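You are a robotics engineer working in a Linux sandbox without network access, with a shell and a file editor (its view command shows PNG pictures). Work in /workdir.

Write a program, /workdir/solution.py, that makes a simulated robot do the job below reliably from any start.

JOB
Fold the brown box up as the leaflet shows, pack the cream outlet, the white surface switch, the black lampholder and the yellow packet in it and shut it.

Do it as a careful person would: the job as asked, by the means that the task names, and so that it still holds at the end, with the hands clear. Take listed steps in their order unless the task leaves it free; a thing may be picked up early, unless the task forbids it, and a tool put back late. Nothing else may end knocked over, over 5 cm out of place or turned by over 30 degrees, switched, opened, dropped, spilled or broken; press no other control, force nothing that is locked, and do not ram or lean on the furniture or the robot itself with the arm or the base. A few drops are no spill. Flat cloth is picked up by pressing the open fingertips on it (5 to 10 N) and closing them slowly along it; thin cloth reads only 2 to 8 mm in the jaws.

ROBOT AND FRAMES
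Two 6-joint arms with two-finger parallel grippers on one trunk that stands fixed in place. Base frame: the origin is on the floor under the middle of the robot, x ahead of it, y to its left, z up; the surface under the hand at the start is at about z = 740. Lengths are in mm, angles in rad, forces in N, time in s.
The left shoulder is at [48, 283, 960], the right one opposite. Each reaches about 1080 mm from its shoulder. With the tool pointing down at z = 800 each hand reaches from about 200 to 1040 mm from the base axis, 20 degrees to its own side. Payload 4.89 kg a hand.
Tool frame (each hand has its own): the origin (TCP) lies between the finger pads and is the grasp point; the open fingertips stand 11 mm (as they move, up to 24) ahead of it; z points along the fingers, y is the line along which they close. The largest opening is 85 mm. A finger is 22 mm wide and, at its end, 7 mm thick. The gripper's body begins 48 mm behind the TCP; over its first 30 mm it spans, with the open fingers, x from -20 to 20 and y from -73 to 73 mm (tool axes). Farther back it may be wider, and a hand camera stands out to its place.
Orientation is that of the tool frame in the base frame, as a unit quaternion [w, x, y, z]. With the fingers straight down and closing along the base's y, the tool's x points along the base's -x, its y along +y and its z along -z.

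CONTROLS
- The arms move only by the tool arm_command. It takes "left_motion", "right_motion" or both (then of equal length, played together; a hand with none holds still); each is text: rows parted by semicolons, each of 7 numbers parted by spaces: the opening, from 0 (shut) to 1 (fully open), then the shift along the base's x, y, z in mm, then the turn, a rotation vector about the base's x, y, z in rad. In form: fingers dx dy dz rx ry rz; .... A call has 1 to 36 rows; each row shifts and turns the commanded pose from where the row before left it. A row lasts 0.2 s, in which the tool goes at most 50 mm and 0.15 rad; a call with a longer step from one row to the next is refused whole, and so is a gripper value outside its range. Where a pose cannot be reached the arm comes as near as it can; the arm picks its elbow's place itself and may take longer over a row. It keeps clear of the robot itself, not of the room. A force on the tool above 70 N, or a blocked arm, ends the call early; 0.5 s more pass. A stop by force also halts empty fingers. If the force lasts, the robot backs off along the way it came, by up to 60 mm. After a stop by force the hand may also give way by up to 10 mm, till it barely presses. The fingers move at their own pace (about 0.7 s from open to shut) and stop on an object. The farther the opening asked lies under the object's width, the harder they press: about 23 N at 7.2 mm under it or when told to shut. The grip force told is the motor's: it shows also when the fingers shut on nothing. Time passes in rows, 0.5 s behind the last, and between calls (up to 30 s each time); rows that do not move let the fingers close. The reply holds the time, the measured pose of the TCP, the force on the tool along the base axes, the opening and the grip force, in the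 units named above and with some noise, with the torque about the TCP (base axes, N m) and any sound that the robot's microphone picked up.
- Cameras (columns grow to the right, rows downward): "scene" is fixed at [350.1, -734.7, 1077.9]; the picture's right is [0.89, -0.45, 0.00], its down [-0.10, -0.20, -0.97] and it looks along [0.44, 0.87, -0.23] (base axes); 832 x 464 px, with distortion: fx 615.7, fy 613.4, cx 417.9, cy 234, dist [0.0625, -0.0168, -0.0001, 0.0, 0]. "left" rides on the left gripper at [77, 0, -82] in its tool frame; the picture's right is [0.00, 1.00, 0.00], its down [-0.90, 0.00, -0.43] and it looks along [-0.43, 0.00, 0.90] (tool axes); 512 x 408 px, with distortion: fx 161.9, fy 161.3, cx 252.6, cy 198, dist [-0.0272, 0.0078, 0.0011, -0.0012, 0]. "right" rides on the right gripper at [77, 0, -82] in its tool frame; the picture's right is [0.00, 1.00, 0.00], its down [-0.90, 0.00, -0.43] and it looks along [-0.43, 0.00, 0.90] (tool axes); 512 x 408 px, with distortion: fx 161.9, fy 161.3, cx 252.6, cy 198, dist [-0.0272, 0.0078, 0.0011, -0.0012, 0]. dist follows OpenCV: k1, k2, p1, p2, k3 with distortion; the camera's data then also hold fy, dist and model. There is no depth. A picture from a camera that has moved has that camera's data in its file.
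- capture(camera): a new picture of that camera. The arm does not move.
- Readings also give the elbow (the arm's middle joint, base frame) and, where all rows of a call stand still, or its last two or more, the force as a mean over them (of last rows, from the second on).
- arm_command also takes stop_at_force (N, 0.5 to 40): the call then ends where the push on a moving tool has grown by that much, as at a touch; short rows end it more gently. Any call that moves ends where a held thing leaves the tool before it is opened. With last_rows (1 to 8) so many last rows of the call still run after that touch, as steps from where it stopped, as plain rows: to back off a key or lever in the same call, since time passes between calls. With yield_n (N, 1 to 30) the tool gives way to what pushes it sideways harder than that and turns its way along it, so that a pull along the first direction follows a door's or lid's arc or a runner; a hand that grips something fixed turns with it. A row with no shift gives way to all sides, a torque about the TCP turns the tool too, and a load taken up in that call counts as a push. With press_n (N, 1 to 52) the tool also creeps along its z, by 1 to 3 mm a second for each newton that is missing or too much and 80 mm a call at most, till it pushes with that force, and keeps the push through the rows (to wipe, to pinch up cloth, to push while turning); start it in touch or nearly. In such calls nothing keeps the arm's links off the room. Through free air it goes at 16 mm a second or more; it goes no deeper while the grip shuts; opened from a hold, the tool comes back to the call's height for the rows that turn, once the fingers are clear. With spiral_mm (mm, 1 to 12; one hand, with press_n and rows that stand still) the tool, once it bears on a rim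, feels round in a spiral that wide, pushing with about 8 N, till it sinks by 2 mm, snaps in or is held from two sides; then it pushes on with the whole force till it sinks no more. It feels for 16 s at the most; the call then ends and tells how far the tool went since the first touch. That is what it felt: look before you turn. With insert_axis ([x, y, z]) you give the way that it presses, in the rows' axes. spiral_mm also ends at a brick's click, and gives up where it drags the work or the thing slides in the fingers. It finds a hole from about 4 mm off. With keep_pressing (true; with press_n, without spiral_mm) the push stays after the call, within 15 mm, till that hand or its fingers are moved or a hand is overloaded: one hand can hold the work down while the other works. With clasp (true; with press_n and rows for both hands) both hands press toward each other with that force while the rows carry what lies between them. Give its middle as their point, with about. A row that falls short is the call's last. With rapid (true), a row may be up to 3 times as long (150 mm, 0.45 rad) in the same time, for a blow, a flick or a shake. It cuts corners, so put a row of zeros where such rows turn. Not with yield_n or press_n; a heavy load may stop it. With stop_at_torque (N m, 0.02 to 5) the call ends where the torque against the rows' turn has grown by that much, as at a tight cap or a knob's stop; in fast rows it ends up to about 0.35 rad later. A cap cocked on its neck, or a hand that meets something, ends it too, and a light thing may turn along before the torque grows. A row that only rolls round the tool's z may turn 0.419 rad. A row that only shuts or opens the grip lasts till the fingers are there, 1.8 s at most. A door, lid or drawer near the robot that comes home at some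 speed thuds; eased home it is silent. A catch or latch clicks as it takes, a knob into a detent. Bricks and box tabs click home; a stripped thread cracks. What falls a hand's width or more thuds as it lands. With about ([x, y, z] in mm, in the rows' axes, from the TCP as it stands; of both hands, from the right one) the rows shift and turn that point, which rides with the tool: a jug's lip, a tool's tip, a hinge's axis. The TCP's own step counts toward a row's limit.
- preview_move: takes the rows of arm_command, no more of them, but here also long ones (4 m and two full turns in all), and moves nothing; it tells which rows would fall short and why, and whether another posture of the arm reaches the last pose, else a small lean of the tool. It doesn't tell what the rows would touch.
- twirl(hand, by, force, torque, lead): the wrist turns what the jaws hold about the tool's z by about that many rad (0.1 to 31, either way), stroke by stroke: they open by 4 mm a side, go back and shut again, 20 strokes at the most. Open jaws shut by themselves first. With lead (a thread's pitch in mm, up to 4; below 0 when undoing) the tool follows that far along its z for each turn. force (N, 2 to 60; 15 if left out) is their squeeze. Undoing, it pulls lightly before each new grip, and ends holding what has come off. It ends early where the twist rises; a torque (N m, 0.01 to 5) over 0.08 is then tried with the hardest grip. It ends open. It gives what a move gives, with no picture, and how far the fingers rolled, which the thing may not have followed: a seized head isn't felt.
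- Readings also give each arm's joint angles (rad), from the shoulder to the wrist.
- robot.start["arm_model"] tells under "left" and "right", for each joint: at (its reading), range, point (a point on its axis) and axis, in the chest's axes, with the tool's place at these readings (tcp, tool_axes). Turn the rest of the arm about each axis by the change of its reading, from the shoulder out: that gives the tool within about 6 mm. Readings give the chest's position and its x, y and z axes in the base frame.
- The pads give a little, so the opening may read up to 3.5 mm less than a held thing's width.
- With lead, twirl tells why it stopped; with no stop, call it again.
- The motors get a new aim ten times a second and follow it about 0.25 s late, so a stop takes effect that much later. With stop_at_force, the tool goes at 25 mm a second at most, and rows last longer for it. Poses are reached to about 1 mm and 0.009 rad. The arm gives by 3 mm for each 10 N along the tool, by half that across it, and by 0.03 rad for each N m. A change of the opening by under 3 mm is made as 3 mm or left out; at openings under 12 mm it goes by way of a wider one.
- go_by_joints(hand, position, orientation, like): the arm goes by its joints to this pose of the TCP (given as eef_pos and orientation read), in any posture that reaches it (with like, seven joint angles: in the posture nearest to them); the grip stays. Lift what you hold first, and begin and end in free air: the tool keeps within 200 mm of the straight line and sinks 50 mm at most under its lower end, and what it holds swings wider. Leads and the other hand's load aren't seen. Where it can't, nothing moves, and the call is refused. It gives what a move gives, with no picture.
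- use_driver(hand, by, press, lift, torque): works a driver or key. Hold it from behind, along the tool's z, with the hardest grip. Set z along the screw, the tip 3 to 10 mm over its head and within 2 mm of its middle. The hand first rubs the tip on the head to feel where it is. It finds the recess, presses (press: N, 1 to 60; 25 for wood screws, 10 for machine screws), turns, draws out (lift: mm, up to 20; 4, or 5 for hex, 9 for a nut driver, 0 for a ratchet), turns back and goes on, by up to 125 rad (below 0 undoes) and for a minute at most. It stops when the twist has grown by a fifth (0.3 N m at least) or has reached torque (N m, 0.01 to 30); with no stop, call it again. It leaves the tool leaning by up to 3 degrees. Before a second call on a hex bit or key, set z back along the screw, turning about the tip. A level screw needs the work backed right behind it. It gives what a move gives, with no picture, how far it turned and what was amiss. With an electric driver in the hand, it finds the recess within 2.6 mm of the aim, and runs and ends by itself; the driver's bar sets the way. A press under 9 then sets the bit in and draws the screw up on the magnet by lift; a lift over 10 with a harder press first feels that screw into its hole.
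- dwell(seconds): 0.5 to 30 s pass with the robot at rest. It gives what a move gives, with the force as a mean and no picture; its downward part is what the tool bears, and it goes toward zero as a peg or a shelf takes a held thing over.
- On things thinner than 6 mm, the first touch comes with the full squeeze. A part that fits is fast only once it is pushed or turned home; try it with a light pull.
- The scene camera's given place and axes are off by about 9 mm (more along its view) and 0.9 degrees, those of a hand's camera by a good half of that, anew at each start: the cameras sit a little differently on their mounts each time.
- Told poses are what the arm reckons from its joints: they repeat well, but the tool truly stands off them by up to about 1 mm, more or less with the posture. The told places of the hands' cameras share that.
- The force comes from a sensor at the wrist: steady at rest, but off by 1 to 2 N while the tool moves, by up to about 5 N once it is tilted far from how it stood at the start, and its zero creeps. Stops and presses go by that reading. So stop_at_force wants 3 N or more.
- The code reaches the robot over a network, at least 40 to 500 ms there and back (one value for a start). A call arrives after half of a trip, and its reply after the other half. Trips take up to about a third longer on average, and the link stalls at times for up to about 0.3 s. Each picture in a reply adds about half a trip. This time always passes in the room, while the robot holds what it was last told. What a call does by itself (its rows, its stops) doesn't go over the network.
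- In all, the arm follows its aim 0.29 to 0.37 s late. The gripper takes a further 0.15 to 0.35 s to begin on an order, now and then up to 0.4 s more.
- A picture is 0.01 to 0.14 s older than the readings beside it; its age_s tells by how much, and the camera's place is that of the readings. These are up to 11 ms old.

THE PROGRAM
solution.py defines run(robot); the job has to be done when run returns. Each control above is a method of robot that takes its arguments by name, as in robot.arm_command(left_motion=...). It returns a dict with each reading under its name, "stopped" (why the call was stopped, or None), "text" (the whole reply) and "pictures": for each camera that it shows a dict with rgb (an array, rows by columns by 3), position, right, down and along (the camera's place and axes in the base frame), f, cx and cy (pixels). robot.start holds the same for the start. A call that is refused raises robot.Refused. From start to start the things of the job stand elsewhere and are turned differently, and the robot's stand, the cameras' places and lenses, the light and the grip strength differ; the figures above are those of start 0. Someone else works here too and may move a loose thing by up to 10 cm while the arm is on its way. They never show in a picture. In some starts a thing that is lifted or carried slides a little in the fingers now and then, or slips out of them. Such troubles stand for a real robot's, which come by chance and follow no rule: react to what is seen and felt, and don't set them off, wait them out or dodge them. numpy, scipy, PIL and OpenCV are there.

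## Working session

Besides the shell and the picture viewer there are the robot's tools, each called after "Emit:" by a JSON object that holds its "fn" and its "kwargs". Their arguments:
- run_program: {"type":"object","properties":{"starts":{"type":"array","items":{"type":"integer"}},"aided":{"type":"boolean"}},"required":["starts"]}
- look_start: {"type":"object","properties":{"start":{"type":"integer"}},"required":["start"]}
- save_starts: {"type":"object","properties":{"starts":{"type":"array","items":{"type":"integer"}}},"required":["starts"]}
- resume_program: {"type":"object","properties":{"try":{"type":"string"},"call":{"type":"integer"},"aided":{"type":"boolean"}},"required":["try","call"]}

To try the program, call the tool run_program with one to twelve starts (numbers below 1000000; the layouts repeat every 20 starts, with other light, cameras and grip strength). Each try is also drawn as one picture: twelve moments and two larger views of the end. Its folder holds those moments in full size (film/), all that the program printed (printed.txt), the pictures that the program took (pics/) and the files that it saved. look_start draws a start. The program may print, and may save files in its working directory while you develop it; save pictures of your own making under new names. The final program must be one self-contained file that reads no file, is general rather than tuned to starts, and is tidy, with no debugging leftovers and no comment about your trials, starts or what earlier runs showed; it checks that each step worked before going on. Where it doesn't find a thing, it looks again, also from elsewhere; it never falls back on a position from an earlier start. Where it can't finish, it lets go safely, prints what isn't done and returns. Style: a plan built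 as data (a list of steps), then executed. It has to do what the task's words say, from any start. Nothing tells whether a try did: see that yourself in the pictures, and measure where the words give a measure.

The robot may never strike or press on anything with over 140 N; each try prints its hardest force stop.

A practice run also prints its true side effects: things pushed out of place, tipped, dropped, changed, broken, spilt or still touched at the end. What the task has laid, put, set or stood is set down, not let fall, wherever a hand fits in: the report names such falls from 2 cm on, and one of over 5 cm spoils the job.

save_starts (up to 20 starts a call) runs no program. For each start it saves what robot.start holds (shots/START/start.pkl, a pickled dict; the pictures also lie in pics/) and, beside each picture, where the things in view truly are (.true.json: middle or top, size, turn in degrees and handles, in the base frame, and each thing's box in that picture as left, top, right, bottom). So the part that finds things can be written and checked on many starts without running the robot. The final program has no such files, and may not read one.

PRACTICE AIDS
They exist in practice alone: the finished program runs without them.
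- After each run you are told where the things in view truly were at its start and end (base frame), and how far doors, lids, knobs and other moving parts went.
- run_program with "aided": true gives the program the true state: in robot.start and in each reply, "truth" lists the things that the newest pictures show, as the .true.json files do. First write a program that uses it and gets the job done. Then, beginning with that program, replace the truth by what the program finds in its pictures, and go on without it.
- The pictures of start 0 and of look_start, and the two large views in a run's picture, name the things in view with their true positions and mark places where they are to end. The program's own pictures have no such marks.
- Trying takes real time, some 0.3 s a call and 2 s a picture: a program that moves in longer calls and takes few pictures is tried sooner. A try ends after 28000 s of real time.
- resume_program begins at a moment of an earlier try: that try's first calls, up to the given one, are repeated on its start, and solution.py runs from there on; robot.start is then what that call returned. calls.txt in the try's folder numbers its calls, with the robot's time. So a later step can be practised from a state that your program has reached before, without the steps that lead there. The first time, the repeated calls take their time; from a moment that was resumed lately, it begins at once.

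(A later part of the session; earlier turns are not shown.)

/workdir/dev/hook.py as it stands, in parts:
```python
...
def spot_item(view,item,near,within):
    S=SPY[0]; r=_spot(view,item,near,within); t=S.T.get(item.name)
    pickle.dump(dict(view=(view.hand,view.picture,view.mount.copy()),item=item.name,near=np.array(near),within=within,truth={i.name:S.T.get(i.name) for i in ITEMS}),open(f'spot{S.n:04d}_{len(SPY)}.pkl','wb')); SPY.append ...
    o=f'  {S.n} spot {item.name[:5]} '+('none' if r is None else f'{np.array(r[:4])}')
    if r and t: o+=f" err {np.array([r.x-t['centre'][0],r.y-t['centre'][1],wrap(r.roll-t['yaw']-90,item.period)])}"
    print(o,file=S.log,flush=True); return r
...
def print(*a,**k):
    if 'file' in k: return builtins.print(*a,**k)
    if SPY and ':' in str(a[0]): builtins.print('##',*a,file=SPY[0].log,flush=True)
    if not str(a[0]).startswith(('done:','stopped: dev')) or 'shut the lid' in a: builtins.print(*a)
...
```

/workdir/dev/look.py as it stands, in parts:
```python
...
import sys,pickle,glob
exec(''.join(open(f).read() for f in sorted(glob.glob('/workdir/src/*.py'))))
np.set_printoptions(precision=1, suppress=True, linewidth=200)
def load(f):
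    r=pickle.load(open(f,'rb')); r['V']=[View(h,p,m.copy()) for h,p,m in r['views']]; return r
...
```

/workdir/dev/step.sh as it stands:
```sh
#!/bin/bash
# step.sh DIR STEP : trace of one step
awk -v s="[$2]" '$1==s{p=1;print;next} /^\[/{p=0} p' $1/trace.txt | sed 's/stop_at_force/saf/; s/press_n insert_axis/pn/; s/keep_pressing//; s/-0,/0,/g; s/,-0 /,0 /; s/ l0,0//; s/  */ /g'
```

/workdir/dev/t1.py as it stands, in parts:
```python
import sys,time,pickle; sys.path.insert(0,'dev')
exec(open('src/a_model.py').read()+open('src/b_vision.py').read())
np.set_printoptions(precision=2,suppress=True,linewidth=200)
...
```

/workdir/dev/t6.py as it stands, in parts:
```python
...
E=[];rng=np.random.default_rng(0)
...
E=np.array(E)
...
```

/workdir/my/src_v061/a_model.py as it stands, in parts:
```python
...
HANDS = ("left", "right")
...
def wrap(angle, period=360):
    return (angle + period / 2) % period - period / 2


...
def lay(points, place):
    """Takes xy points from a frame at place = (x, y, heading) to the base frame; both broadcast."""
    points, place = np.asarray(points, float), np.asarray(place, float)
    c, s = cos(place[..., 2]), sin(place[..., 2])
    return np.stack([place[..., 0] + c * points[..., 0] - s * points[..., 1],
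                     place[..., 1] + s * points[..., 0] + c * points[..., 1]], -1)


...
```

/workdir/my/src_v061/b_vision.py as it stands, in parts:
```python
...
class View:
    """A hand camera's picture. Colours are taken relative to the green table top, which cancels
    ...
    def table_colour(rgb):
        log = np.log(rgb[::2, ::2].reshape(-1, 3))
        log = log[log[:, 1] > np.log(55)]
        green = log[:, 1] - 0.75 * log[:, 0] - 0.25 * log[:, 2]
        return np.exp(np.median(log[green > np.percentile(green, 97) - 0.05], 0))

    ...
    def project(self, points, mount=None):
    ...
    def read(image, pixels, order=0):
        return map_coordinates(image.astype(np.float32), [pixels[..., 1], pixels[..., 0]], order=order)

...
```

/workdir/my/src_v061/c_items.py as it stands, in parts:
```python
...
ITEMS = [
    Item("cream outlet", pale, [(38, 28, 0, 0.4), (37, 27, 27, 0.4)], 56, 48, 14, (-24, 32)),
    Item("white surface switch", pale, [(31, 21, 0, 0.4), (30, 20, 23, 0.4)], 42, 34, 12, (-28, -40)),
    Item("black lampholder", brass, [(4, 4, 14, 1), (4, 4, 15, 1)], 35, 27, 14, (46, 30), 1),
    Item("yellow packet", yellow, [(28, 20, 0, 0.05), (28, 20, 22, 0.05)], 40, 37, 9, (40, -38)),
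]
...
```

```bash
cd /workdir && cat src/f_steps.py
```

```text
# -------------------------------------------------------------------------------------- the steps

FINGER = 11.0


def outward(hand):
    """The roll at which a hand's jaws close along x and its camera points away from the other hand."""
    return -90 * SIDE[hand]


def steps_between(start, end, size):
    return np.linspace(start, end, int(abs(end - start) / size) + 2)


class Crease:
    """Poses of shut fingers across a hinge: out is from the hinge to the side of the fingers."""

    def __init__(self, job, step, name, length):
        self.arms, self.hand, self.pose, self.length = job.arms, step.hand, step.work[0], length
        self.out = PANELS[name].out
        self.foot = self.pose[:2] - self.out * ((self.pose[:2] - PANELS[name].hinge) @ self.out)
        self.edge, self.z = length, 0

    def __call__(self, out, z):
        x, y = self.foot + self.out * (out + FINGER)
        return self.pose._replace(x=x, y=y, z=z)

    def now(self):
        pose = self.arms.at(self.hand)
        return (pose[:2] - self.foot) @ self.out - FINGER, pose.z

    def catch(self, out, up, bite):
        """Sets the fingers down beside an edge that rests at out, up, and feels for it.
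        Near the table they go slowly, for they chatter on it."""
        arms, hand = self.arms, self.hand
        beside, z = out + 4 + up / 5, max(up - 10, -5)
        arms.go(hand, self(beside, z + 70))
        if arms.touch(hand, self(beside, z + 14), 8, 5):
            raise Failed("something lies beside the edge")
        arms.push(hand, self(beside, max(z, 3.5)), step=3)
        arms.push(hand, self(beside, z), step=1, still=2)
        self.z = self.now()[1]
        arms.push(hand, self(beside, self.z), self(out - bite, self.z), step=1 + up / 10, still=4)
        self.edge = self.now()[0]

    def rim(self, angle):
        return self.length * np.array([cos(angle), sin(angle)])

    def arc(self, start, end):
        return [self.rim(a) - self.rim(start) for a in steps_between(start, end, 5)]

    def along(self, way, bite):
        return [self(self.edge - bite + out, self.z + up) for out, up in way]

    def drag(self, way, bite, still=4):
        """Takes the edge along by friction, through points (out, up) from where it rests. The fingers
        aim bite mm into the card, and the arm's give makes the force. Returns whether it is still there."""
        poses = self.along(way, bite)
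        self.arms.push(self.hand, poses[0], step=1.5, still=2)
        self.arms.push(self.hand, *poses[1:], step=5, still=still)
        return self.arms.force(self.hand)[:2] @ self.out > 3

    def loosen(self, way, bite, rest):
        """Only the very fingertips get hold of a flat edge. This raises it a little and eases it
        back to the height rest, where it stays and can be held firmly."""
        outs, ups = np.transpose(way)
        for depth in (bite, 1.3 * bite, 1.5 * bite):
            held = self.drag(way, depth, still=10)
            back = [self.along([(np.interp(up, ups, outs), up)], share * depth)[0]
                    for up, share in zip(np.linspace(ups[-1], rest, 5), (1, 0.7, 0.45, 0.2, 0))]
            self.arms.push(self.hand, *back, *self.along([(0, rest), (0, 3)], -3), step=4)
            if held:
                self.z += 0.5
                self.arms.push(self.hand, *self.along([(0, 0)], -3), step=1)
                return
            self.catch(self.length, 0, bite)
        raise Failed("the edge does not come up")

    def bend(self, start, end, radius):
        """Follows a standing panel from one angle to another."""
        way = []
        for a in steps_between(start, end, 10):
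            if a <= 90:
                out, z = self.length * cos(a), min(self.length * sin(a) - 10, radius * sin(a) + 1)
            else:
                out, z = radius * cos(a), radius * sin(a) + CARD / 2 * (1 - cos(a))
            way.append(self(out + CARD / 2 * sin(a), max(z, 1)))
        self.arms.push(self.hand, *way, step=20)


def fold_over(job, step):
    """Bends one panel past its mark, holds it till the crease has set and lets it back gently."""
    (name, fold), = step.folds.items()
    length = np.max((PANELS[name].outline - PANELS[name].hinge) @ PANELS[name].out)
    crease, now = Crease(job, step, name, length), job.box.get(name, 0)
    job.pin(step)
    if now < 30:
        crease.catch(*crease.rim(now), 5)
        if now < 12:
            crease.loosen(crease.arc(0, 21), 7.5, 9)
        crease.drag(crease.arc(max(now, 6), 50), 5.5)
        now, peak = 50, fold.peak
    else:
        job.arms.go(step.hand, crease(length * cos(now) + 15, 65), crease(length * cos(now) + 15, 25), step=20)
        peak = min(fold.peak + (fold.angle - now) / 0.6, fold.peak + 12)
    crease.bend(now, peak, length * 0.73)
    job.arms.wait(12)
    crease.bend(peak, min(55, fold.angle - 20), length * 0.73)


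def turn_in_ears(job, step):
    """Sweeps each ear of a side inward and pinches it against the side, then straightens the side."""
    arms, hand, s = job.arms, step.hand, SIDE[step.hand]
    job.pin(step)
    for end in (-1, 1):
        def jaws(x, y, z=9, width=50, lean=0):
            return Pose(end * x, s * y, z, 0, 0, s * lean, width)

        arms.go(hand, jaws(135, 137, 70, 22, 12))
        if arms.touch(hand, jaws(135, 137, 11, 22, 12), 8, 5):
            raise Failed("something lies beside the ear")
        arms.push(hand, jaws(135, 130, 11, 22, 12), jaws(135, 128, 11, 50, 12), still=2)
        arms.push(hand, *[jaws(x, y, 11, lean=12) for x, y in [(135, 122), (129, 100), (116, 85)]],
                  jaws(100, 84.5), jaws(56, 84.5), step=6, swing=3)
        arms.push(hand, jaws(56, 84.5, width=18), still=14)
        arms.push(hand, jaws(56, 84.5), still=4)
        arms.push(hand, jaws(75, 84.5, 90), step=20)
    clear = Pose(0, s * 125, 35, outward(hand))
    arms.go(hand, clear._replace(z=90), clear)
    arms.push(hand, clear._replace(y=s * 101), still=2)
    arms.push(hand, clear)


def straddle(hand, y, x, z, tilt, width):
    """Open jaws across a wall that runs along y, with the tip of the pad on the -x side at x, z."""
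    return Pose(x + width / 2 * cos(tilt), y, z + width / 2 * sin(tilt), outward(hand), -tilt, 0, width)


def front_angles(box):
    """The front wall's angle, and that between it and the inner wall."""
    return box.get("front wall", 0), box.get("wall top", 0) + box.get("inner wall", 0)


def raise_front_wall(job, step):
    """Lifts the front wall by the edge of its inner wall, on a way that curls the inner wall over."""
    wall, top = front_angles(job.box)
    out, up = 49.3 * cos(wall) + 53.3 * cos(wall + top), 49.3 * sin(wall) + 53.3 * sin(wall + top)
    crease = Crease(job, step, "front wall", 102.6)
    job.pin(step)
    crease.catch(out, up, 4)
    if up < 6:
        crease.loosen([(0, 0), (-0.4, 8.5), (-1.8, 17)], 4, 4)
    curl = [(102, 8.5), (99, 23), (93, 35), (84, 42), (72, 47), (57, 54), (37, 63), (15, 68), (-7, 69), (-28, 65)]
    crease.drag([(0, 0)] + [(x - out, z - crease.z) for x, z in curl if x < out - 0.5 and z > crease.z], 5)
    job.arms.wait(10)
    job.arms.push(step.hand, crease(0, 80), crease(38, 95), crease(68, 100), step=15)


def roll_in_inner_wall(job, step):
    """One finger stands the front wall up while the other rolls the inner wall over the ears. The
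    jaws then pinch both walls together, and a push from above clicks the tabs in."""
    arms, hand = job.arms, step.hand

    def jaws(x, z, tilt, width=42):
        return straddle(hand, 30, x, z, tilt, width)

    if min(front_angles(job.box)) < 32:
        raise_front_wall(job, FRONT_WALL)
    else:
        job.pin(step)
    arms.go(hand, jaws(-190, 110, 10), jaws(-190, 58, 10))
    arms.push(hand, jaws(-170, 52, 20), jaws(-125, 48, 30), jaws(-100, 46, 30), step=5, swing=3)
    roll = [(32, 30, 54), (25, 27, 54), (22, 24, 51), (17, 20, 46), (17, 16, 43), (17, 12, 39), (18, 6, 33)]
    pinch = [(20, 0, 26), (7, 0, 29), (7, 0, 24), (7, 0, 18), (7, 0, 12), (7, 0, 6)]
    for z, tilt, width in roll + pinch:
        arms.push(hand, jaws(-86 if tilt else -84, z, tilt, width), step=5, swing=3, still=2)
        if arms.reading[hand + "_grip_width"] > width + 9:
            raise Failed("the inner wall jams in the jaws")
    arms.push(hand, jaws(-90, 7, 0, 22), still=3)
    top = Pose(-78, 30, 52, outward(hand), width=0)
    arms.go(hand, jaws(-90, 115, 0, 22), top._replace(z=115), step=25)
    arms.press(hand, top, 30)


def along_lid(wall, lid, length):
    """Out from the back wall's hinge and up, of the point that lies length into the lid."""
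    return np.array([cos([wall, wall + lid]), sin([wall, wall + lid])]) @ (49.2, length)


def raise_back_wall(job, step):
    """Lifts the lid a little by the edge of its flap, hooks a leaning finger under its wing and
    swings it up until the back wall stands."""
    arms, hand = job.arms, step.hand

    def hook(wall, lid, y):
        out, up = along_lid(wall, lid, 118)
        return Pose(88.5 + out, y, max(up - 20 + (min(y, 129) - 129) / 0.58, 8), outward(hand), 0, 30)

    job.pin(step)
    wall, lid = (job.box.get(name, 0) for name in ("back wall", "lid"))
    edge = along_lid(wall, lid, 194.1)
    if edge[1] < 42:
        crease = Crease(job, step, "back wall", 243.3)
        crease.catch(*edge, 3.5)
        way = [along_lid(*shape, 194.1) - edge for shape in [(3, 4), (6, 10), (7, 16), (7, 22), (7, 29)]]
        crease.loosen([(0, 0)] + [point for point in way if point[1] > 0], 3.5, 52 - edge[1])
        arms.go(hand, crease(250, 110))
        wall, lid = 0, 15
    clear = hook(wall, lid, 152)
    arms.go(hand, clear._replace(z=clear.z + 90), clear._replace(z=clear.z + 10))
    arms.push(hand, clear, step=4)
    arms.touch(hand, hook(wall, lid, 129), 4, 4)
    way = [hook(a, np.interp(a, [wall, wall + 10], [lid, 24]), np.interp(a, [wall + 5, wall + 40], [129, 121]))
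           for a in steps_between(wall, 86, 5)]
    arms.push(hand, *way, step=12)
    arms.wait(2)
    arms.push(hand, *[hook(a, 14, 121) for a in steps_between(86, 30, 5)], step=12)
    arms.go(hand, hook(30, 14, 160), Pose(40, 185, TRAVEL, outward(hand)))


def lay_lid_down(job, step):
    """Presses the lid back on to the table, where its flap and wings can be creased."""
    arms, hand = job.arms, step.hand
    crease = Crease(job, step, "back wall", 100)
    job.pin(step)
    way = [crease(100 * cos(a) - 2 * FINGER, 100 * sin(a) + CARD) for a in steps_between(72, 2, 8)]
    arms.go(hand, way[0])
    arms.push(hand, *way, step=12)
    arms.push(hand, way[-1]._replace(z=CARD - 5), step=1)
    arms.wait(12)
    arms.push(hand, arms.at(hand, z=50), step=5)


def raise_lid(job, step):
    """Takes the lid by its left wing and stands it up until the back wall's crease has set."""
    arms, hand = job.arms, step.hand

    def on_wing(a, width, back=0):
        out, up = 130 + back * sin(20), 16 + back * cos(20)
        return Pose(81.5 + out * cos(a) - up * sin(a), 87.5 if width == 0 else 92,
                    CARD / 2 + out * sin(a) + up * cos(a), 0, 20 - a, 0, width)

    job.pin(step)
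    now = job.box["back wall"] + 0.6 * job.box["lid"]
    arms.go(hand, on_wing(now, 44, 50))
    if arms.touch(hand, on_wing(now, 44), 8, 5):
        raise Failed("the fingers land on the wing")
    arms.push(hand, on_wing(now, 0), still=5)
    arms.push(hand, *[on_wing(a, 0) for a in steps_between(now, 90, 5)], step=20, swing=3.5)
    arms.wait(10)
    arms.push(hand, *[on_wing(a, 0) for a in steps_between(90, 56, 5)], step=20, swing=3.5)
    arms.push(hand, on_wing(56, 44), still=5)
    arms.go(hand, on_wing(56, 44, 60), Pose(40, 130, 200))


def pack(job, step):
    """Takes a thing from where it lies and sets it down in its slot."""
    arms, hand, item = job.arms, step.hand, step.item
    above = Pose(*item.slot, item.grasp + 70, width=item.squeeze)
    arms.go(OTHER[hand], step.hold[0])
    arms.go(hand, Pose(0, -190, TRAVEL, width=OPEN))
    grasp = job.reach_for(hand, item)
    arms.go(hand, grasp._replace(z=arms.at(hand).z))
    if arms.touch(hand, grasp, 6, 5):
        raise Failed(f"the fingers land on the {item.name}")
    if abs(arms.grip(hand, item.squeeze) - item.width) > 6:
        arms.grip(hand, grasp.width)
        raise Failed(f"the {item.name} is not in the jaws")
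    try:
        arms.push(hand, arms.at(hand, z=above.z), step=15, carrying=True)
        arms.push(hand, above, step=25, still=1, carrying=True)
        if job.follow_box():
            arms.push(hand, above, step=25, still=1, carrying=True)
    finally:
        if not arms.touch(hand, arms.at(hand, z=item.grasp + 11), 5, 5):
            arms.touch(hand, arms.at(hand, z=item.grasp - 4), 3)
        arms.grip(hand, item.width + 8)


def behind_lid(hand, angle, lid, width, inset, tilt):
    """Open jaws whose far pad lies on the outside of the lid, inset from the flap's crease.
    angle is the lid's slope, of which at least lid is in the lid's own crease."""
    wall, out = min(90, angle - lid), 152.9 - inset
    x = 81.5 + 49.2 * cos(wall) + out * cos(angle) + CARD / 2 * sin(angle)
    z = CARD / 2 + 49.2 * sin(wall) + out * sin(angle) - CARD / 2 * cos(angle)
    return straddle(hand, 35, x - width * cos(tilt), z - width * sin(tilt), tilt, width)


def shut(job, step):
    """Pushes the lid over, squeezes its flap in behind the front wall and presses the lid home.
    The other hand first holds the front wall down and then backs the box up from behind."""
    arms, hand, other = job.arms, step.hand, OTHER[step.hand]
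    lid = job.box["lid"]
    slope = job.box["back wall"] + lid

    def on_lid(angle, width=76, tilt=-15):
        return behind_lid(hand, angle, lid, width, np.interp(angle, [90, 128], [12, 35]), tilt)

    def press_on(poses, force):
        if arms.push(hand, *poses, step=3, swing=3, stop_at_force=force):
            raise Failed("the lid catches on the box")

    pin, backstop, behind = step.hold
    over = rim_points(job.box)[:, 2].max() - TABLE + 30
    arms.go(hand, arms.at(hand, z=over))
    job.pin(step, 20)
    clear = behind_lid(hand, slope - 10, lid, 76, 0, -15)
    arms.go(hand, clear._replace(z=over), clear, step=20)
    try:
        arms.push(hand, *map(on_lid, steps_between(slope - 5, 125, 5)), step=10)
        press_on(map(on_lid, (128, 131, 134, 137)), 8)
        for width in (68, 60, 53):
            arms.push(hand, on_lid(137, width), still=2)
        arms.go(other, pin._replace(x=pin.x - 15, z=pin.z + 15), pin._replace(x=-110, y=-170, z=110, width=40),
                behind, behind._replace(y=-100, z=70), backstop._replace(x=behind.x))
        arms.push(other, backstop, step=5)
        press_on([on_lid(*shape) for shape in [(141, 52, -9), (145, 49, -2), (149, 46, 6), (153, 43, 14), (156, 42, 18)]]
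                 + [straddle(hand, 35, *point, 42) for point in [(-67, 62, 25), (-68, 58, 20), (-76, 57, 10)]], 12)
        arms.push(hand, *[straddle(hand, 35, -76, z, 0, 42) for z in (54, 50)], step=3, swing=3, stop_at_force=10)
        arms.wait(10)
    finally:
        if arms.at(other).x > 0:
            arms.go(other, backstop._replace(x=behind.x), step=3)
            arms.go(other, behind._replace(y=-100, z=70), behind)
        arms.push(hand, arms.at(hand, z=arms.at(hand).z + 25), step=3)
        arms.go(hand, arms.at(hand, z=250), step=15)


# --------------------------------------------------------------------------------------- the plan

# work and hold: the outermost poses of the working hand and of the other; hold[0] pins the box.
# look: the place from which the result is inspected. folds: the hinge angles that are then measured.
# sets: those that follow from them.
Step = namedtuple("Step", "name action hand work hold look folds sets item", defaults=({}, {}, None))
Fold = namedtuple("Fold", "angle least most peak", defaults=(-20, 180, None))


def pin_at(hand, x, y, width=60, roll=None):
    return [Pose(x, y, CARD, outward(hand) if roll is None else roll, width=width)]


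def side_step(hand):
    s = SIDE[hand]
    return Step(f"raise the {hand} side", fold_over, hand, [Pose(0, s * 160, 0, outward(hand))],
                pin_at(OTHER[hand], 0, -s * 55), (60, 120), {f"{hand} side": Fold(81, 70, 100, 136)})


def ears_step(hand):
    s = SIDE[hand]
    return Step(f"turn in the {hand} ears", turn_in_ears, hand,
                [Pose(x, s * 135, 11, 0, 0, s * 12, 40) for x in (-135, 135)], pin_at(OTHER[hand], 0, -s * 55), (60, 120),
                {f"{hand} {ear}": Fold(85, 60) for ear in ("front ear", "back ear")})


def wing_step(hand):
    s = SIDE[hand]
    return Step(f"fold the {hand} wing", fold_over, hand, [Pose(205, s * 148, 0, outward(hand))],
                pin_at(OTHER[hand], 195, -s * 55, 50), (220, 120), {f"{hand} wing": Fold(93, 86, 110, 159)})


FRONT_WALL = Step("raise the front wall", raise_front_wall, "left", [Pose(-199, 18, 0)],
                  pin_at("right", 45, -30, 30, 135), (55, 120), {"front wall": Fold(48, 33), "wall top": Fold(45, 32)})

SHUT = Step("shut the lid", shut, "left",
            [behind_lid("left", 40, 13, 76, 0, -15), straddle("left", 35, -67, 62, 25, 42)],
            [Pose(-80, -45, 52, 0, -30, 0, 50), Pose(93.9, 5, 30, 0, 0, -25, 40), Pose(120, -170, 110, 0, 0, -25, 40)],
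            (20, 200), {"back wall": Fold(88, 78), "lid": Fold(92, 84)}, {"flap": 88})


def pack_step(item):
    """A box with things in it is not slid again, so packing needs the room for all that follows."""
    slots = [Pose(*each.slot, 15, width=each.width) for each in ITEMS]
    return Step(f"pack the {item.name}", pack, "right", slots + SHUT.hold, [Pose(0, 230, TRAVEL)] + SHUT.work,
                SHUT.look, item=item)


PLAN = [
    side_step("right"),
    side_step("left"),
    ears_step("left"),
    ears_step("right"),
    FRONT_WALL,
    Step("roll in the inner wall", roll_in_inner_wall, "left",
         [straddle("left", 30, -190, 58, 10, 42), straddle("left", 30, -125, 48, 30, 42)], FRONT_WALL.hold, (55, 120),
         {"front wall": Fold(90, 82, 100), "wall top": Fold(90), "inner wall": Fold(90)},
         {"wall top": 90, "inner wall": 90, "left side": 89, "right side": 89}),
    Step("raise the back wall", raise_back_wall, "left", [Pose(341, 30, 0), Pose(252, 152, 8, -90, 0, 30)],
         pin_at("right", -40, -15, 40, 0), (40, 120), {"back wall": Fold(40, 25), "lid": Fold(14)}),
    Step("lay the lid down", lay_lid_down, "left", [Pose(102, 55, 98), Pose(170, 55, CARD)],
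         pin_at("right", -40, -15, 40, 0), (40, 120), {"back wall": Fold(8, -5, 20), "lid": Fold(10)}),
    Step("fold the flap", fold_over, "left", [Pose(345, 35, 0)], pin_at("right", 165, -45), (240, 120),
         {"flap": Fold(68, 58, 88, 118)}),
    wing_step("left"),
    wing_step("right"),
    Step("stand the lid up", raise_lid, "left", [Pose(230, 92, 60, 0, 20, 0, 44), Pose(65, 88, 131, 0, -70)],
         pin_at("right", 0, -45, 50), (40, 120), {"back wall": Fold(42, 30), "lid": Fold(0)}),
    *map(pack_step, ITEMS),
    SHUT,
]
```

```bash
cd /workdir && sed -n 1,60p runs/065_start207/trace.txt | cut -c1-200 | tail -42; cat runs/065_start207/printed.txt; ls runs/065_start207/pics | head -40
```

```text
30 62s  r(0,-190,150.3 r-0 l0,-0 w85) f[0,0,0]  
31 64s  r(-24,-343,150.2 r-9 l-0,0 w85) f[0,0,0]  
  32 spot cream [ 559.  -168.7   24.   -71.2] err [ 1.  -1.7 -2.2]
33 68s  r(-3,-378,150.3 r-80 l-0,0 w85) f[0,0,0]  
34 69s  r(-3,-378,79.6 r-80 l-0,-0 w85) f[0,0,0]  
  35 spot cream [ 558.9 -170.    24.   -69.3] err [ 0.9 -3.  -0.3]
36 71s  r(-3,-380,79.7 r-78 l0,0 w72) f[0,0,0]  
37 74s stop_at_force r(-3,-380,24.0 r-78 l0,0 w72) f[1,0,0]  
38 77s  r(-3,-380,23.9 r-78 l0,0 w55) f[0,-1,0]  
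39 78s  r(-3,-380,84.3 r-78 l0,0 w44) f[0,0,0]  STOP
40 81s stop_at_force r(-3,-380,38.8 r-78 l0,0 w48) f[0,-1,1]  STOP
41 84s  r(-4,-381,39.2 r-78 l0,0 w64) f[0,-1,0]  
## pack the cream outlet: stopped in row 5 (right hand): the held thing left the tool; the commanded pose is now the measured one
42 85s  r(-3,-380,80.0 r-78 l0,0 w64) f[0,0,0]  
43 88s  r(-24,32,79.5 r-0 l-0,0 w85) f[0,-1,0]  
  45 at [503.1 205.9   8.9] moved [ 0.2 -0.1 -0. ] err [ 0.  -0.7 -0.2]  c0.000 0s
  46 spot cream none
47 92s  r(0,-190,129.6 r-0 l-0,-0 w85) f[0,-1,0]  
48 93s  r(0,-190,150.3 r-0 l-0,-0 w85) f[0,-1,0]  
49 94s  r(-24,-343,150.2 r-9 l0,0 w85) f[0,0,0]  
  50 spot cream [ 562.1 -181.1   24.   -73. ] err [ 1.1 -2.1 -3. ]
51 98s  r(-2,-391,150.3 r-82 l0,0 w85) f[0,0,0]  
52 100s  r(-2,-392,79.9 r-82 l0,0 w85) f[0,-1,0]  
  53 spot cream none
54 101s  r(-2,-392,149.7 r-82 l-0,0 w85) f[0,-1,-1]  
55 104s  r(-7,-234,150.0 r-9 l0,-0 w85) f[0,-1,0]  
  56 spot cream [ 562.5 -183.6   24.   -73.2] err [ 1.5 -4.6 -3.2]
57 108s  r(-1,-394,149.9 r-82 l0,0 w85) f[0,-1,0]  
58 109s  r(-2,-394,80.0 r-83 l-0,0 w85) f[0,-1,0]  
  59 spot cream none
60 111s  r(-2,-394,150.3 r-83 l-0,-0 w85) f[0,0,0]  
61 114s  r(-114,-268,150.0 r-9 l0,-0 w85) f[0,-1,0]  
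  62 spot cream none
63 116s  r(-132,-385,149.8 r-9 l-0,0 w85) f[0,-1,0]  
  64 spot cream [ 563.6 -180.    24.   -69.8] err [ 2.6 -1.   0.2]
65 119s  r(-0,-391,149.8 r-79 l0,0 w85) f[0,0,0]  
66 121s  r(0,-390,79.8 r-79 l0,0 w85) f[0,-1,0]  
  67 spot cream none
68 122s  r(0,-391,150.4 r-79 l-0,-0 w85) f[0,0,0]  
69 126s  r(-41,-451,150.2 r-9 l0,-0 w85) f[0,0,0]  
  70 spot cream [ 561.7 -178.2   24.   -71.4] err [ 0.7  0.8 -1.4]
71 129s  r(-1,-389,150.3 r-80 l0,0 w85) f[0,-1,0]  
survey [502.9 205.9   9. ] err [-0.1 -0.7 -0. ] edge 327 board [ 503.  -136.    21.2]
pack the cream outlet: stopped in row 5 (right hand): the held thing left the tool; the commanded pose is now the measured one
pack the cream outlet: the cream outlet is not to be seen
pack the cream outlet: the cream outlet is not to be seen
pack the cream outlet: the cream outlet is not to be seen
pack the cream outlet: the cream outlet is not to be seen
stopped: it does not work
not done: pack the cream outlet, pack the white surface switch, pack the black lampholder, pack the yellow packet, shut the lid
000_left.json
000_left.png
000_right.json
000_right.png
000_scene.json
000_scene.png
003_left.json
003_left.png
004_right.json
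004_right.png
007_left.json
007_left.png
008_right.json
008_right.png
012_left.json
012_left.png
014_left.json
014_left.png
017_left.json
017_left.png
019_left.json
019_left.png
023_right.json
023_right.png
026_right.json
026_right.png
029_right.json
029_right.png
031_right.json
031_right.png
041_right.json
041_right.png
045_right.json
045_right.png
057_left.json
057_left.png
058_right.json
058_right.png
059_right.json
059_right.png
```

View /workdir/runs/065_start207/film.png

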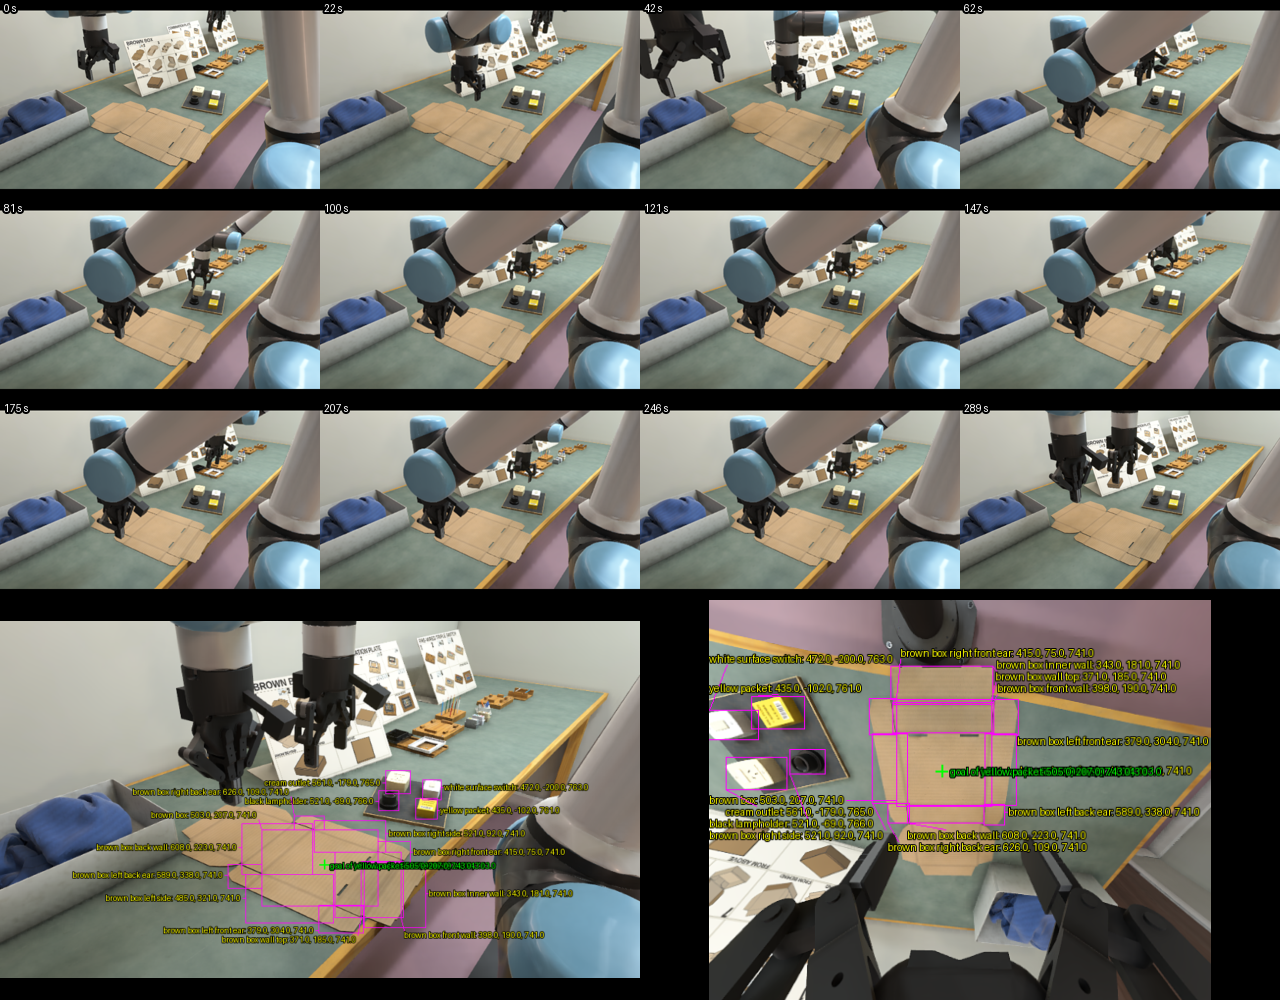

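```bash
cd /workdir && cat > dev/spotviz.py <<'EOF'
import sys,pickle,glob
exec(''.join(open(f).read() for f in sorted(glob.glob('/workdir/src/*.py'))))
tiles=[]
for f in sys.argv[2:]:
    d=pickle.load(open(f,'rb')); v=View(*d['view']); item=[i for i in ITEMS if i.name==d['item']][0]
    t=d['truth'][item.name]; c=v.project(np.array(t['centre'],float))
    x0,y0=int(np.clip(c[0]-70,0,512-140)),int(np.clip(c[1]-60,0,408-120))
    row=[v.picture['rgb'][y0:y0+120,x0:x0+140]]+[np.repeat(np.uint8(m)[y0:y0+120,x0:x0+140,None]*255,3,2) for m in item.masks(v)]
    while len(row)<4: row.append(row[0]*0)
    tiles.append(cv2.resize(np.hstack(row),None,fx=2.5,fy=2.5,interpolation=cv2.INTER_CUBIC))
    print(f,spot_item(v,item,d['near'],d['within']),t['centre'],t['yaw'])
cv2.imwrite(sys.argv[1],np.vstack(tiles)[...,::-1])
EOF
python dev/spotviz.py my/s.png runs/065_start207/spot00{35,53,62}_*.pkl
```

```text
runs/065_start207/spot0035_2.pkl Pose(x=np.float64(558.8815036196348), y=np.float64(-169.95678483150988), z=24.0, roll=np.float64(-69.26643263744205), lean_x=0, lean_y=0, width=72) [558.0, -167.0, 765.0] -159.0
runs/065_start207/spot0053_5.pkl None [561.0, -179.0, 765.0] -160.0
runs/065_start207/spot0062_8.pkl None [561.0, -179.0, 765.0] -160.0
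```

View /workdir/my/s.png

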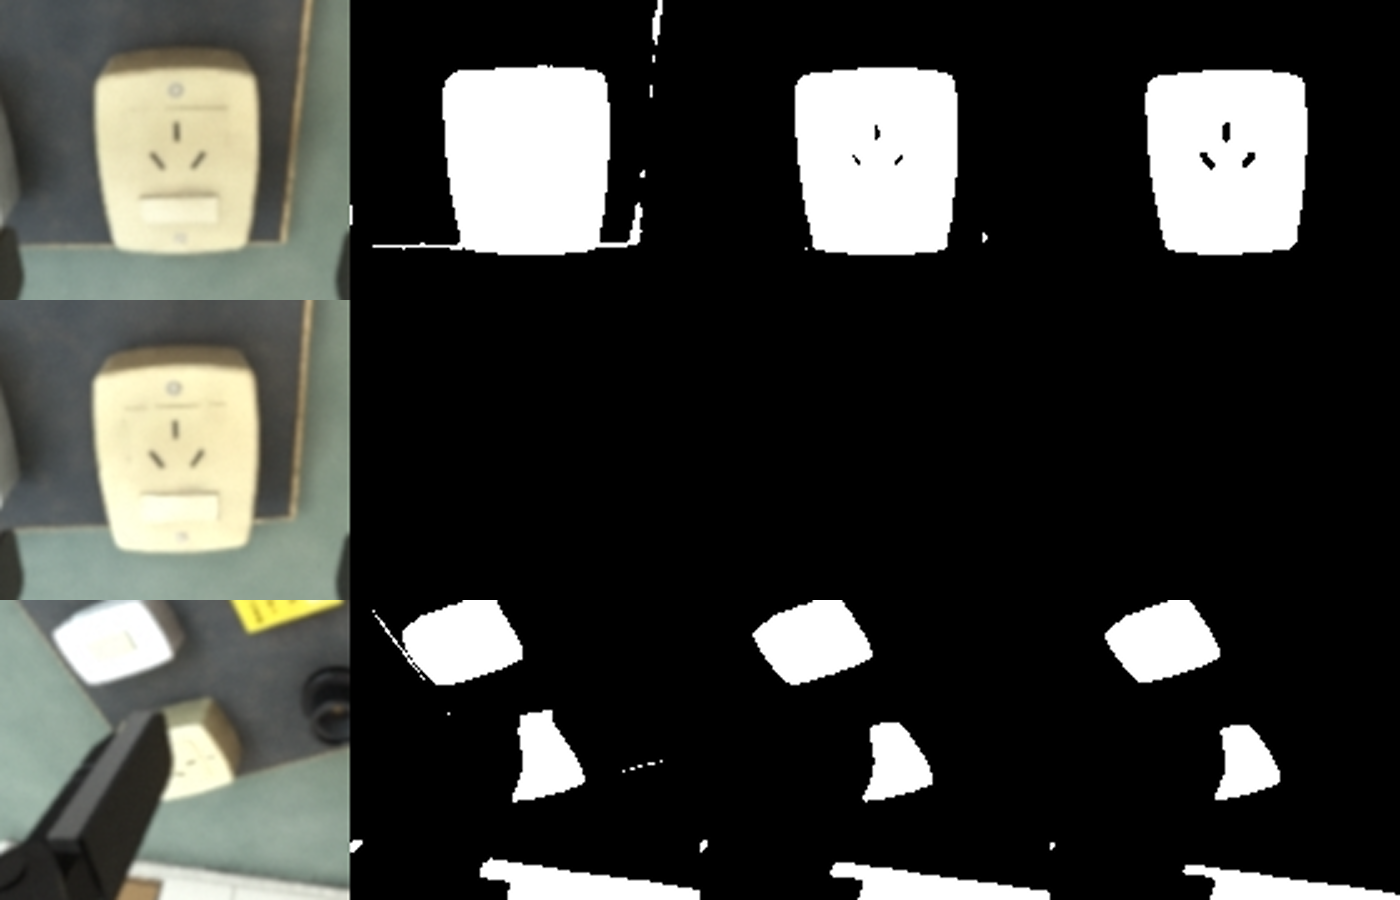

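```bash
cd /workdir && cat > /tmp/a.py <<'EOF'
import sys,pickle,glob
exec(''.join(open(f).read() for f in sorted(glob.glob('/workdir/src/*.py'))))
ims=[]
for f in ['runs/065_start207/spot0035_2.pkl','runs/065_start207/spot0053_5.pkl']:
    d=pickle.load(open(f,'rb')); rgb=cv2.GaussianBlur(d['view'][1]['rgb'].astype(np.float32),(0,0),.7)+4
    print(View.table_colour(rgb)); ims.append(d['view'][1]['rgb'])
cv2.imwrite('my/s.png',np.hstack(ims)[...,::-1])
EOF
python /tmp/a.py
```

```text
[132.87897 148.84691 133.35744]
[255.41316  234.9215    59.529472]
```

```bash
cd /workdir && cat > /tmp/a.py <<'EOF'
import sys,pickle,glob
exec(''.join(open(f).read() for f in sorted(glob.glob('/workdir/src/*.py'))))
def tc(rgb):
    log = np.log(rgb[::2, ::2].reshape(-1, 3))
    log = log[(log[:, 1] > np.log(55))&(log.max(1)<np.log(250))&(abs(log[:,2]-log[:,0])<0.4)]
    green = log[:, 1] - 0.75 * log[:, 0] - 0.25 * log[:, 2]
    sel=green > np.percentile(green, 97) - 0.05
    return np.median(log[sel], 0), sel.sum()/ (204*256)
for r in sorted(glob.glob('runs/06[15]*')):
    L={h:[] for h in HANDS}
    for f in sorted(glob.glob(r+'/spot*.pkl')+glob.glob(r+'/look*.pkl')):
        d=pickle.load(open(f,'rb'))
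        for v in ([d['view']] if 'view' in d else d['views']):
            rgb=cv2.GaussianBlur(v[1]['rgb'].astype(np.float32),(0,0),.7)+4
            c,s=tc(rgb); L[v[0]].append([np.exp(c[1]),100*(c[0]-c[1]),100*(c[2]-c[1]),100*s])
    np.set_printoptions(precision=0,suppress=True)
    print(r,*[f'{h[0]} {len(a)} {np.min(a,0)} {np.max(a,0)}' for h,a in L.items() if a])
EOF
python /tmp/a.py
```

```text
runs/061_start100 l 55 [116. -19.  -6.  12.] [171. -15.  -3.  53.] r 63 [129. -20.  -4.  10.] [197. -17.  -2.  47.]
runs/061_start101 l 50 [110. -12.  -9.  21.] [145. -10.  -6.  51.] r 59 [ 95. -12.  -9.  17.] [146. -10.  -6.  47.]
runs/061_start106 l 53 [125. -13. -12.  12.] [170.  -9.  -9.  48.] r 59 [127. -14. -10.  13.] [193. -11.  -5.  47.]
runs/061_start111 l 57 [ 99.  -6. -19.  10.] [127.  -2. -15.  54.] r 62 [101. -11. -15.  13.] [142.  -9. -11.  50.]
runs/065_start202 l 9 [135. -11. -15.  29.] [151. -11. -15.  31.] r 24 [133. -17. -11.  27.] [182. -15.  -8.  45.]
runs/065_start203 l 9 [128. -18.  -7.  29.] [142. -17.  -6.  32.] r 20 [118. -18. -10.  21.] [176. -16.  -7.  55.]
runs/065_start204 l 8 [127. -13. -10.  39.] [136. -13.  -9.  40.] r 20 [125. -12. -10.  27.] [168. -11.  -7.  42.]
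runs/065_start205 l 9 [124. -13. -13.  28.] [141. -12. -13.  28.] r 24 [124. -11. -14.  25.] [175.  -9. -12.  54.]
runs/065_start207 l 5 [131.  -9. -11.  23.] [137.  -9. -11.  23.] r 52 [130. -13. -10.  24.] [200. -11.  -6.  47.]
runs/065_start208 l 8 [119. -14.  -5.  35.] [133. -13.  -4.  36.] r 21 [103. -18.  -5.  28.] [141. -16.  -3.  48.]
runs/065_start209 l 10 [131. -14.  -6.  29.] [160. -13.  -6.  34.] r 20 [118. -12.  -8.  24.] [169. -10.  -6.  46.]
runs/065_start212 l 8 [129. -15.  -9.  33.] [150. -14.  -8.  34.] r 20 [120. -14.  -8.  23.] [178. -13.  -5.  41.]
```

```bash
cd /workdir && python - <<'EOF'
import re
s=open('src/b_vision.py').read()
s=s.replace("""        log = log[log[:, 1] > np.log(55)]
""","""        log = log[(log[:, 1] > np.log(55)) & (log.max(1) < np.log(250)) & (abs(log[:, 2] - log[:, 0]) < 0.4)]
""")
open('src/b_vision.py','w').write(s)
EOF
dev/step.sh runs/065_start209 14; dev/step.sh runs/065_start205 14 | head -40; grep -h spot runs/06[15]*/trace.txt | grep err | wc -l
```

```text
[14] call 92 170s margin 22
93 172s r(0,-190,130.2 r-0 w85) f[0,0,-1] 
94 173s r(0,-190,150.0 r-0 w85) f[0,1,0] 
95 175s r(167,-299,149.6 r22 w85) f[-1,1,-1] 
 96 spot black [ 732.2 -132.5 24. -0.1] err [-1.8 -0.5 -0.1]
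97 176s r(174,-250,150.2 r22 w85) f[1,0,0] 
98 178s r(173,-250,80.2 r22 w85) f[0,0,-1] 
 99 spot black [ 732.7 -131.6 24. 0.2] err [-1.3 0.4 0.2]
100 179s r(175,-248,80.3 r22 w51) f[0,0,-1] 
101 182s saf r(175,-248,23.3 r22 w51) f[0,-1,0] 
102 185s r(175,-248,23.3 r22 w35) f[0,0,0] 
103 186s r(175,-248,84.0 r22 w35) f[0,-1,-1] 
104 190s r(45,30,84.5 r0 l-1,-4 w35) f[0,-1,-1] 
 106 at [663.8 163.4 -21.9] moved [ 0.3 -0.5 -0. ] err [-0.3 0.2 -0.1] c0.000 0s
107 194s saf r(45,30,25.2 r0 l-1,-4 w35) f[0,0,-1] 
108 196s saf r(44,30,17.7 r0 l-1,-4 w35) f[0,0,0] STOP
109 198s r(44,30,17.5 r0 l-1,-4 w43) f[0,0,0] 
110 199s r(45,30,80.7 r0 l-1,-4 w43) f[0,0,0] 
111 201s r(46,30,79.7 r0 l-1,-4 w85) f[-1,1,0] 
 113 at [663.6 163.4 -21.9] moved [ 0.1 -0.4 -0. ] err [-0.4 0.2 -0.1] c0.001 0s
 114 spot black [716. 175. 14. -0.4] err [-0. 0. -0.4]
## done: pack the black lampholder
115 203s seconds l(0,230,130.0 r-0 w0) f[0,0,0] r(46,30,79.7 r0 l-1,-4 w85) f[0,1,0] 
[14] call 74 117s margin 13
75 118s r(0,-190,129.9 r-0 w85) f[0,1,0] 
76 120s r(0,-190,150.1 r-0 w85) f[0,0,-1] 
77 121s r(122,-316,149.2 r3 w85) f[0,0,0] 
 78 spot black [ 685.2 -117.6 24. -0. ] err [-0.8 0.4 -0. ]
79 123s r(152,-349,150.0 r2 w85) f[0,0,0] 
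80 124s r(154,-349,79.6 r3 w85) f[0,0,1] 
 81 spot black [ 686.2 -118.7 24. -0.4] err [ 0.2 -0.7 -0.4]
82 125s r(154,-350,79.9 r2 w51) f[0,0,0] 
83 128s saf r(154,-350,24.5 r2 w51) f[1,0,1] 
84 131s r(154,-350,24.5 r2 w35) f[0,0,0] 
85 133s r(154,-351,84.5 r2 w24) f[0,1,-1] STOP
86 135s saf r(154,-350,41.9 r2 w27) f[0,0,1] STOP
87 137s r(154,-350,43.1 r2 w44) f[-1,2,3] 
## pack the black lampholder: stopped in row 4 (right hand): the held thing left the tool; the commanded pose is now the measured one
88 138s r(154,-351,78.8 r2 w43) f[1,0,0] 
89 142s r(46,31,79.8 r-0 w85) f[1,0,-1] 
 91 at [546.8 237.9 -2.6] moved [-0.9 -0.2 -0.1] err [-0. -0.1 -0.4] c0.002 0s
 92 spot black none
93 144s r(0,-191,130.4 r-0 w85) f[1,1,0] 
94 145s r(1,-190,150.0 r-0 w85) f[0,1,0] 
95 147s r(121,-316,149.8 r2 w85) f[0,1,0] 
 96 spot black [ 684.2 -133.5 24. -0.3] err [-0.8 0.5 -0.3]
97 148s r(153,-365,150.0 r2 w85) f[0,1,0] 
98 150s r(153,-365,79.9 r2 w85) f[0,0,0] 
 99 spot black [ 684.6 -134.5 24. 0.2] err [-0.4 -0.5 0.2]
100 151s r(153,-366,79.8 r2 w51) f[0,0,0] 
101 154s saf r(154,-366,23.1 r2 w51) f[0,0,0] 
102 156s r(153,-366,23.4 r2 w35) f[0,0,0] 
103 158s r(153,-366,84.1 r2 w35) f[0,0,-1] 
104 162s r(45,29,84.3 r-0 w35) f[1,0,-1] 
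 106 at [546.8 238.1 -2.5] moved [-0.8 0.1 -0. ] err [-0. 0.1 -0.3] c0.002 0s
107 166s saf r(44,28,25.7 r-0 w35) f[0,0,0] 
108 167s saf r(44,28,22.7 r-0 w35) f[0,0,0] STOP
109 169s r(45,27,22.2 r-1 w43) f[0,1,0] 
110 170s r(44,28,80.0 r-1 w43) f[0,0,0] 
111 172s r(46,29,80.7 r0 w85) f[0,0,0] 
 113 at [546.8 238. -2.5] moved [-0.9 -0.1 -0. ] err [-0.1 0. -0.4] c0.002 0s
 114 spot black [594. 263.8 14. -0.3] err [ 2. -0.2 -0.3]
## done: pack the black lampholder
156
```

```bash
cd /workdir && cat > dev/respot.py <<'EOF'
import sys,pickle,glob
exec(''.join(open(f).read() for f in sorted(glob.glob('/workdir/src/*.py'))))
from multiprocessing import Pool
np.set_printoptions(precision=1,suppress=True,linewidth=200)
def one(f):
    d=pickle.load(open(f,'rb')); v=View(*d['view']); item=[i for i in ITEMS if i.name==d['item']][0]
    t=d['truth'][item.name]; r=spot_item(v,item,d['near'],d['within'])
    if t is None: return None
    kind={260:'far',130:'close'}.get(d['within'],'slot')
    there=np.linalg.norm(np.array(t['centre'][:2])-d['near'])<d['within']
    if r is None: return f,item.name,kind,there,None
    fw=v.axes[:2,2]; a=np.degrees(np.arctan2(fw[1],fw[0]))
    e=lay(np.array([r.x,r.y])-t['centre'][:2],(0,0,-a))
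    return f,item.name,kind,there,np.array([*e,wrap(r.roll-t['yaw']-90,item.period),r.z-item.grasp-(t['centre'][2]-740)])
fs=sorted(f for t in sys.argv[1:] for f in glob.glob(f'/workdir/runs/{t}*/spot*.pkl'))
R=[r for r in Pool(4).map(one,fs) if r]
for it in ITEMS:
    for k in ('far','close','slot'):
        S=[r for r in R if r[1]==it.name and r[2]==k]; E=np.array([r[4] for r in S if r[4] is not None])
        print(it.name[:6],k,len(S),'mean',E.mean(0),'sd',E.std(0),'max',abs(E[:,:3]).max(0),'missed',[r[0].split('runs/')[1] for r in S if r[3] and r[4] is None][:5])
EOF
python dev/respot.py 061 065
```

```text
cream  far 36 mean [  0.9  -1.   -1.4 -15. ] sd [0.9 1.8 1.3 0. ] max [2.6 4.7 3.4] missed ['065_start207/spot0062_8.pkl', '065_start207/spot0096_19.pkl', '065_start207/spot0130_30.pkl', '065_start207/spot0164_41.pkl']
cream  close 28 mean [  2.1  -0.4   0.3 -15. ] sd [0.7 0.5 0.5 0. ] max [3.1 1.6 1. ] missed []
cream  slot 16 mean [  3.5  -0.7   0.2 -18. ] sd [0.8 0.5 0.5 0. ] max [4.7 1.5 1. ] missed []
white  far 11 mean [  0.5  -0.4   0.9 -13. ] sd [0.6 0.8 1.1 0. ] max [1.2 1.4 2.5] missed []
white  close 13 mean [  1.   -0.1  -0.8 -13. ] sd [1.3 1.  2.7 0. ] max [2.7 2.3 9.6] missed []
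white  slot 11 mean [  3.6  -0.6   0.5 -16. ] sd [0.7 0.6 0.9 0. ] max [4.8 1.4 1.9] missed []
black  far 13 mean [ -0.   -0.1   0.  -16. ] sd [0.8 0.7 0.3 0. ] max [1.8 1.3 0.5] missed []
black  close 13 mean [ -0.6  -0.   -0.1 -16. ] sd [0.5 0.5 0.3 0. ] max [1.7 1.  0.5] missed []
black  slot 13 mean [  0.7  -0.2  -0.  -19. ] sd [0.5 0.4 0.3 0. ] max [2.  1.  0.5] missed []
yellow far 11 mean [  0.6  -0.2  -0.7 -11. ] sd [0.8 0.5 1.3 0. ] max [1.7 1.1 2.7] missed []
yellow close 11 mean [  0.3   0.    0.2 -11. ] sd [0.4 0.7 0.8 0. ] max [1.2 1.6 2. ] missed []
yellow slot 11 mean [  1.8   0.   -0.  -14. ] sd [0.6 0.4 0.5 0. ] max [3.1 0.8 1. ] missed []
```

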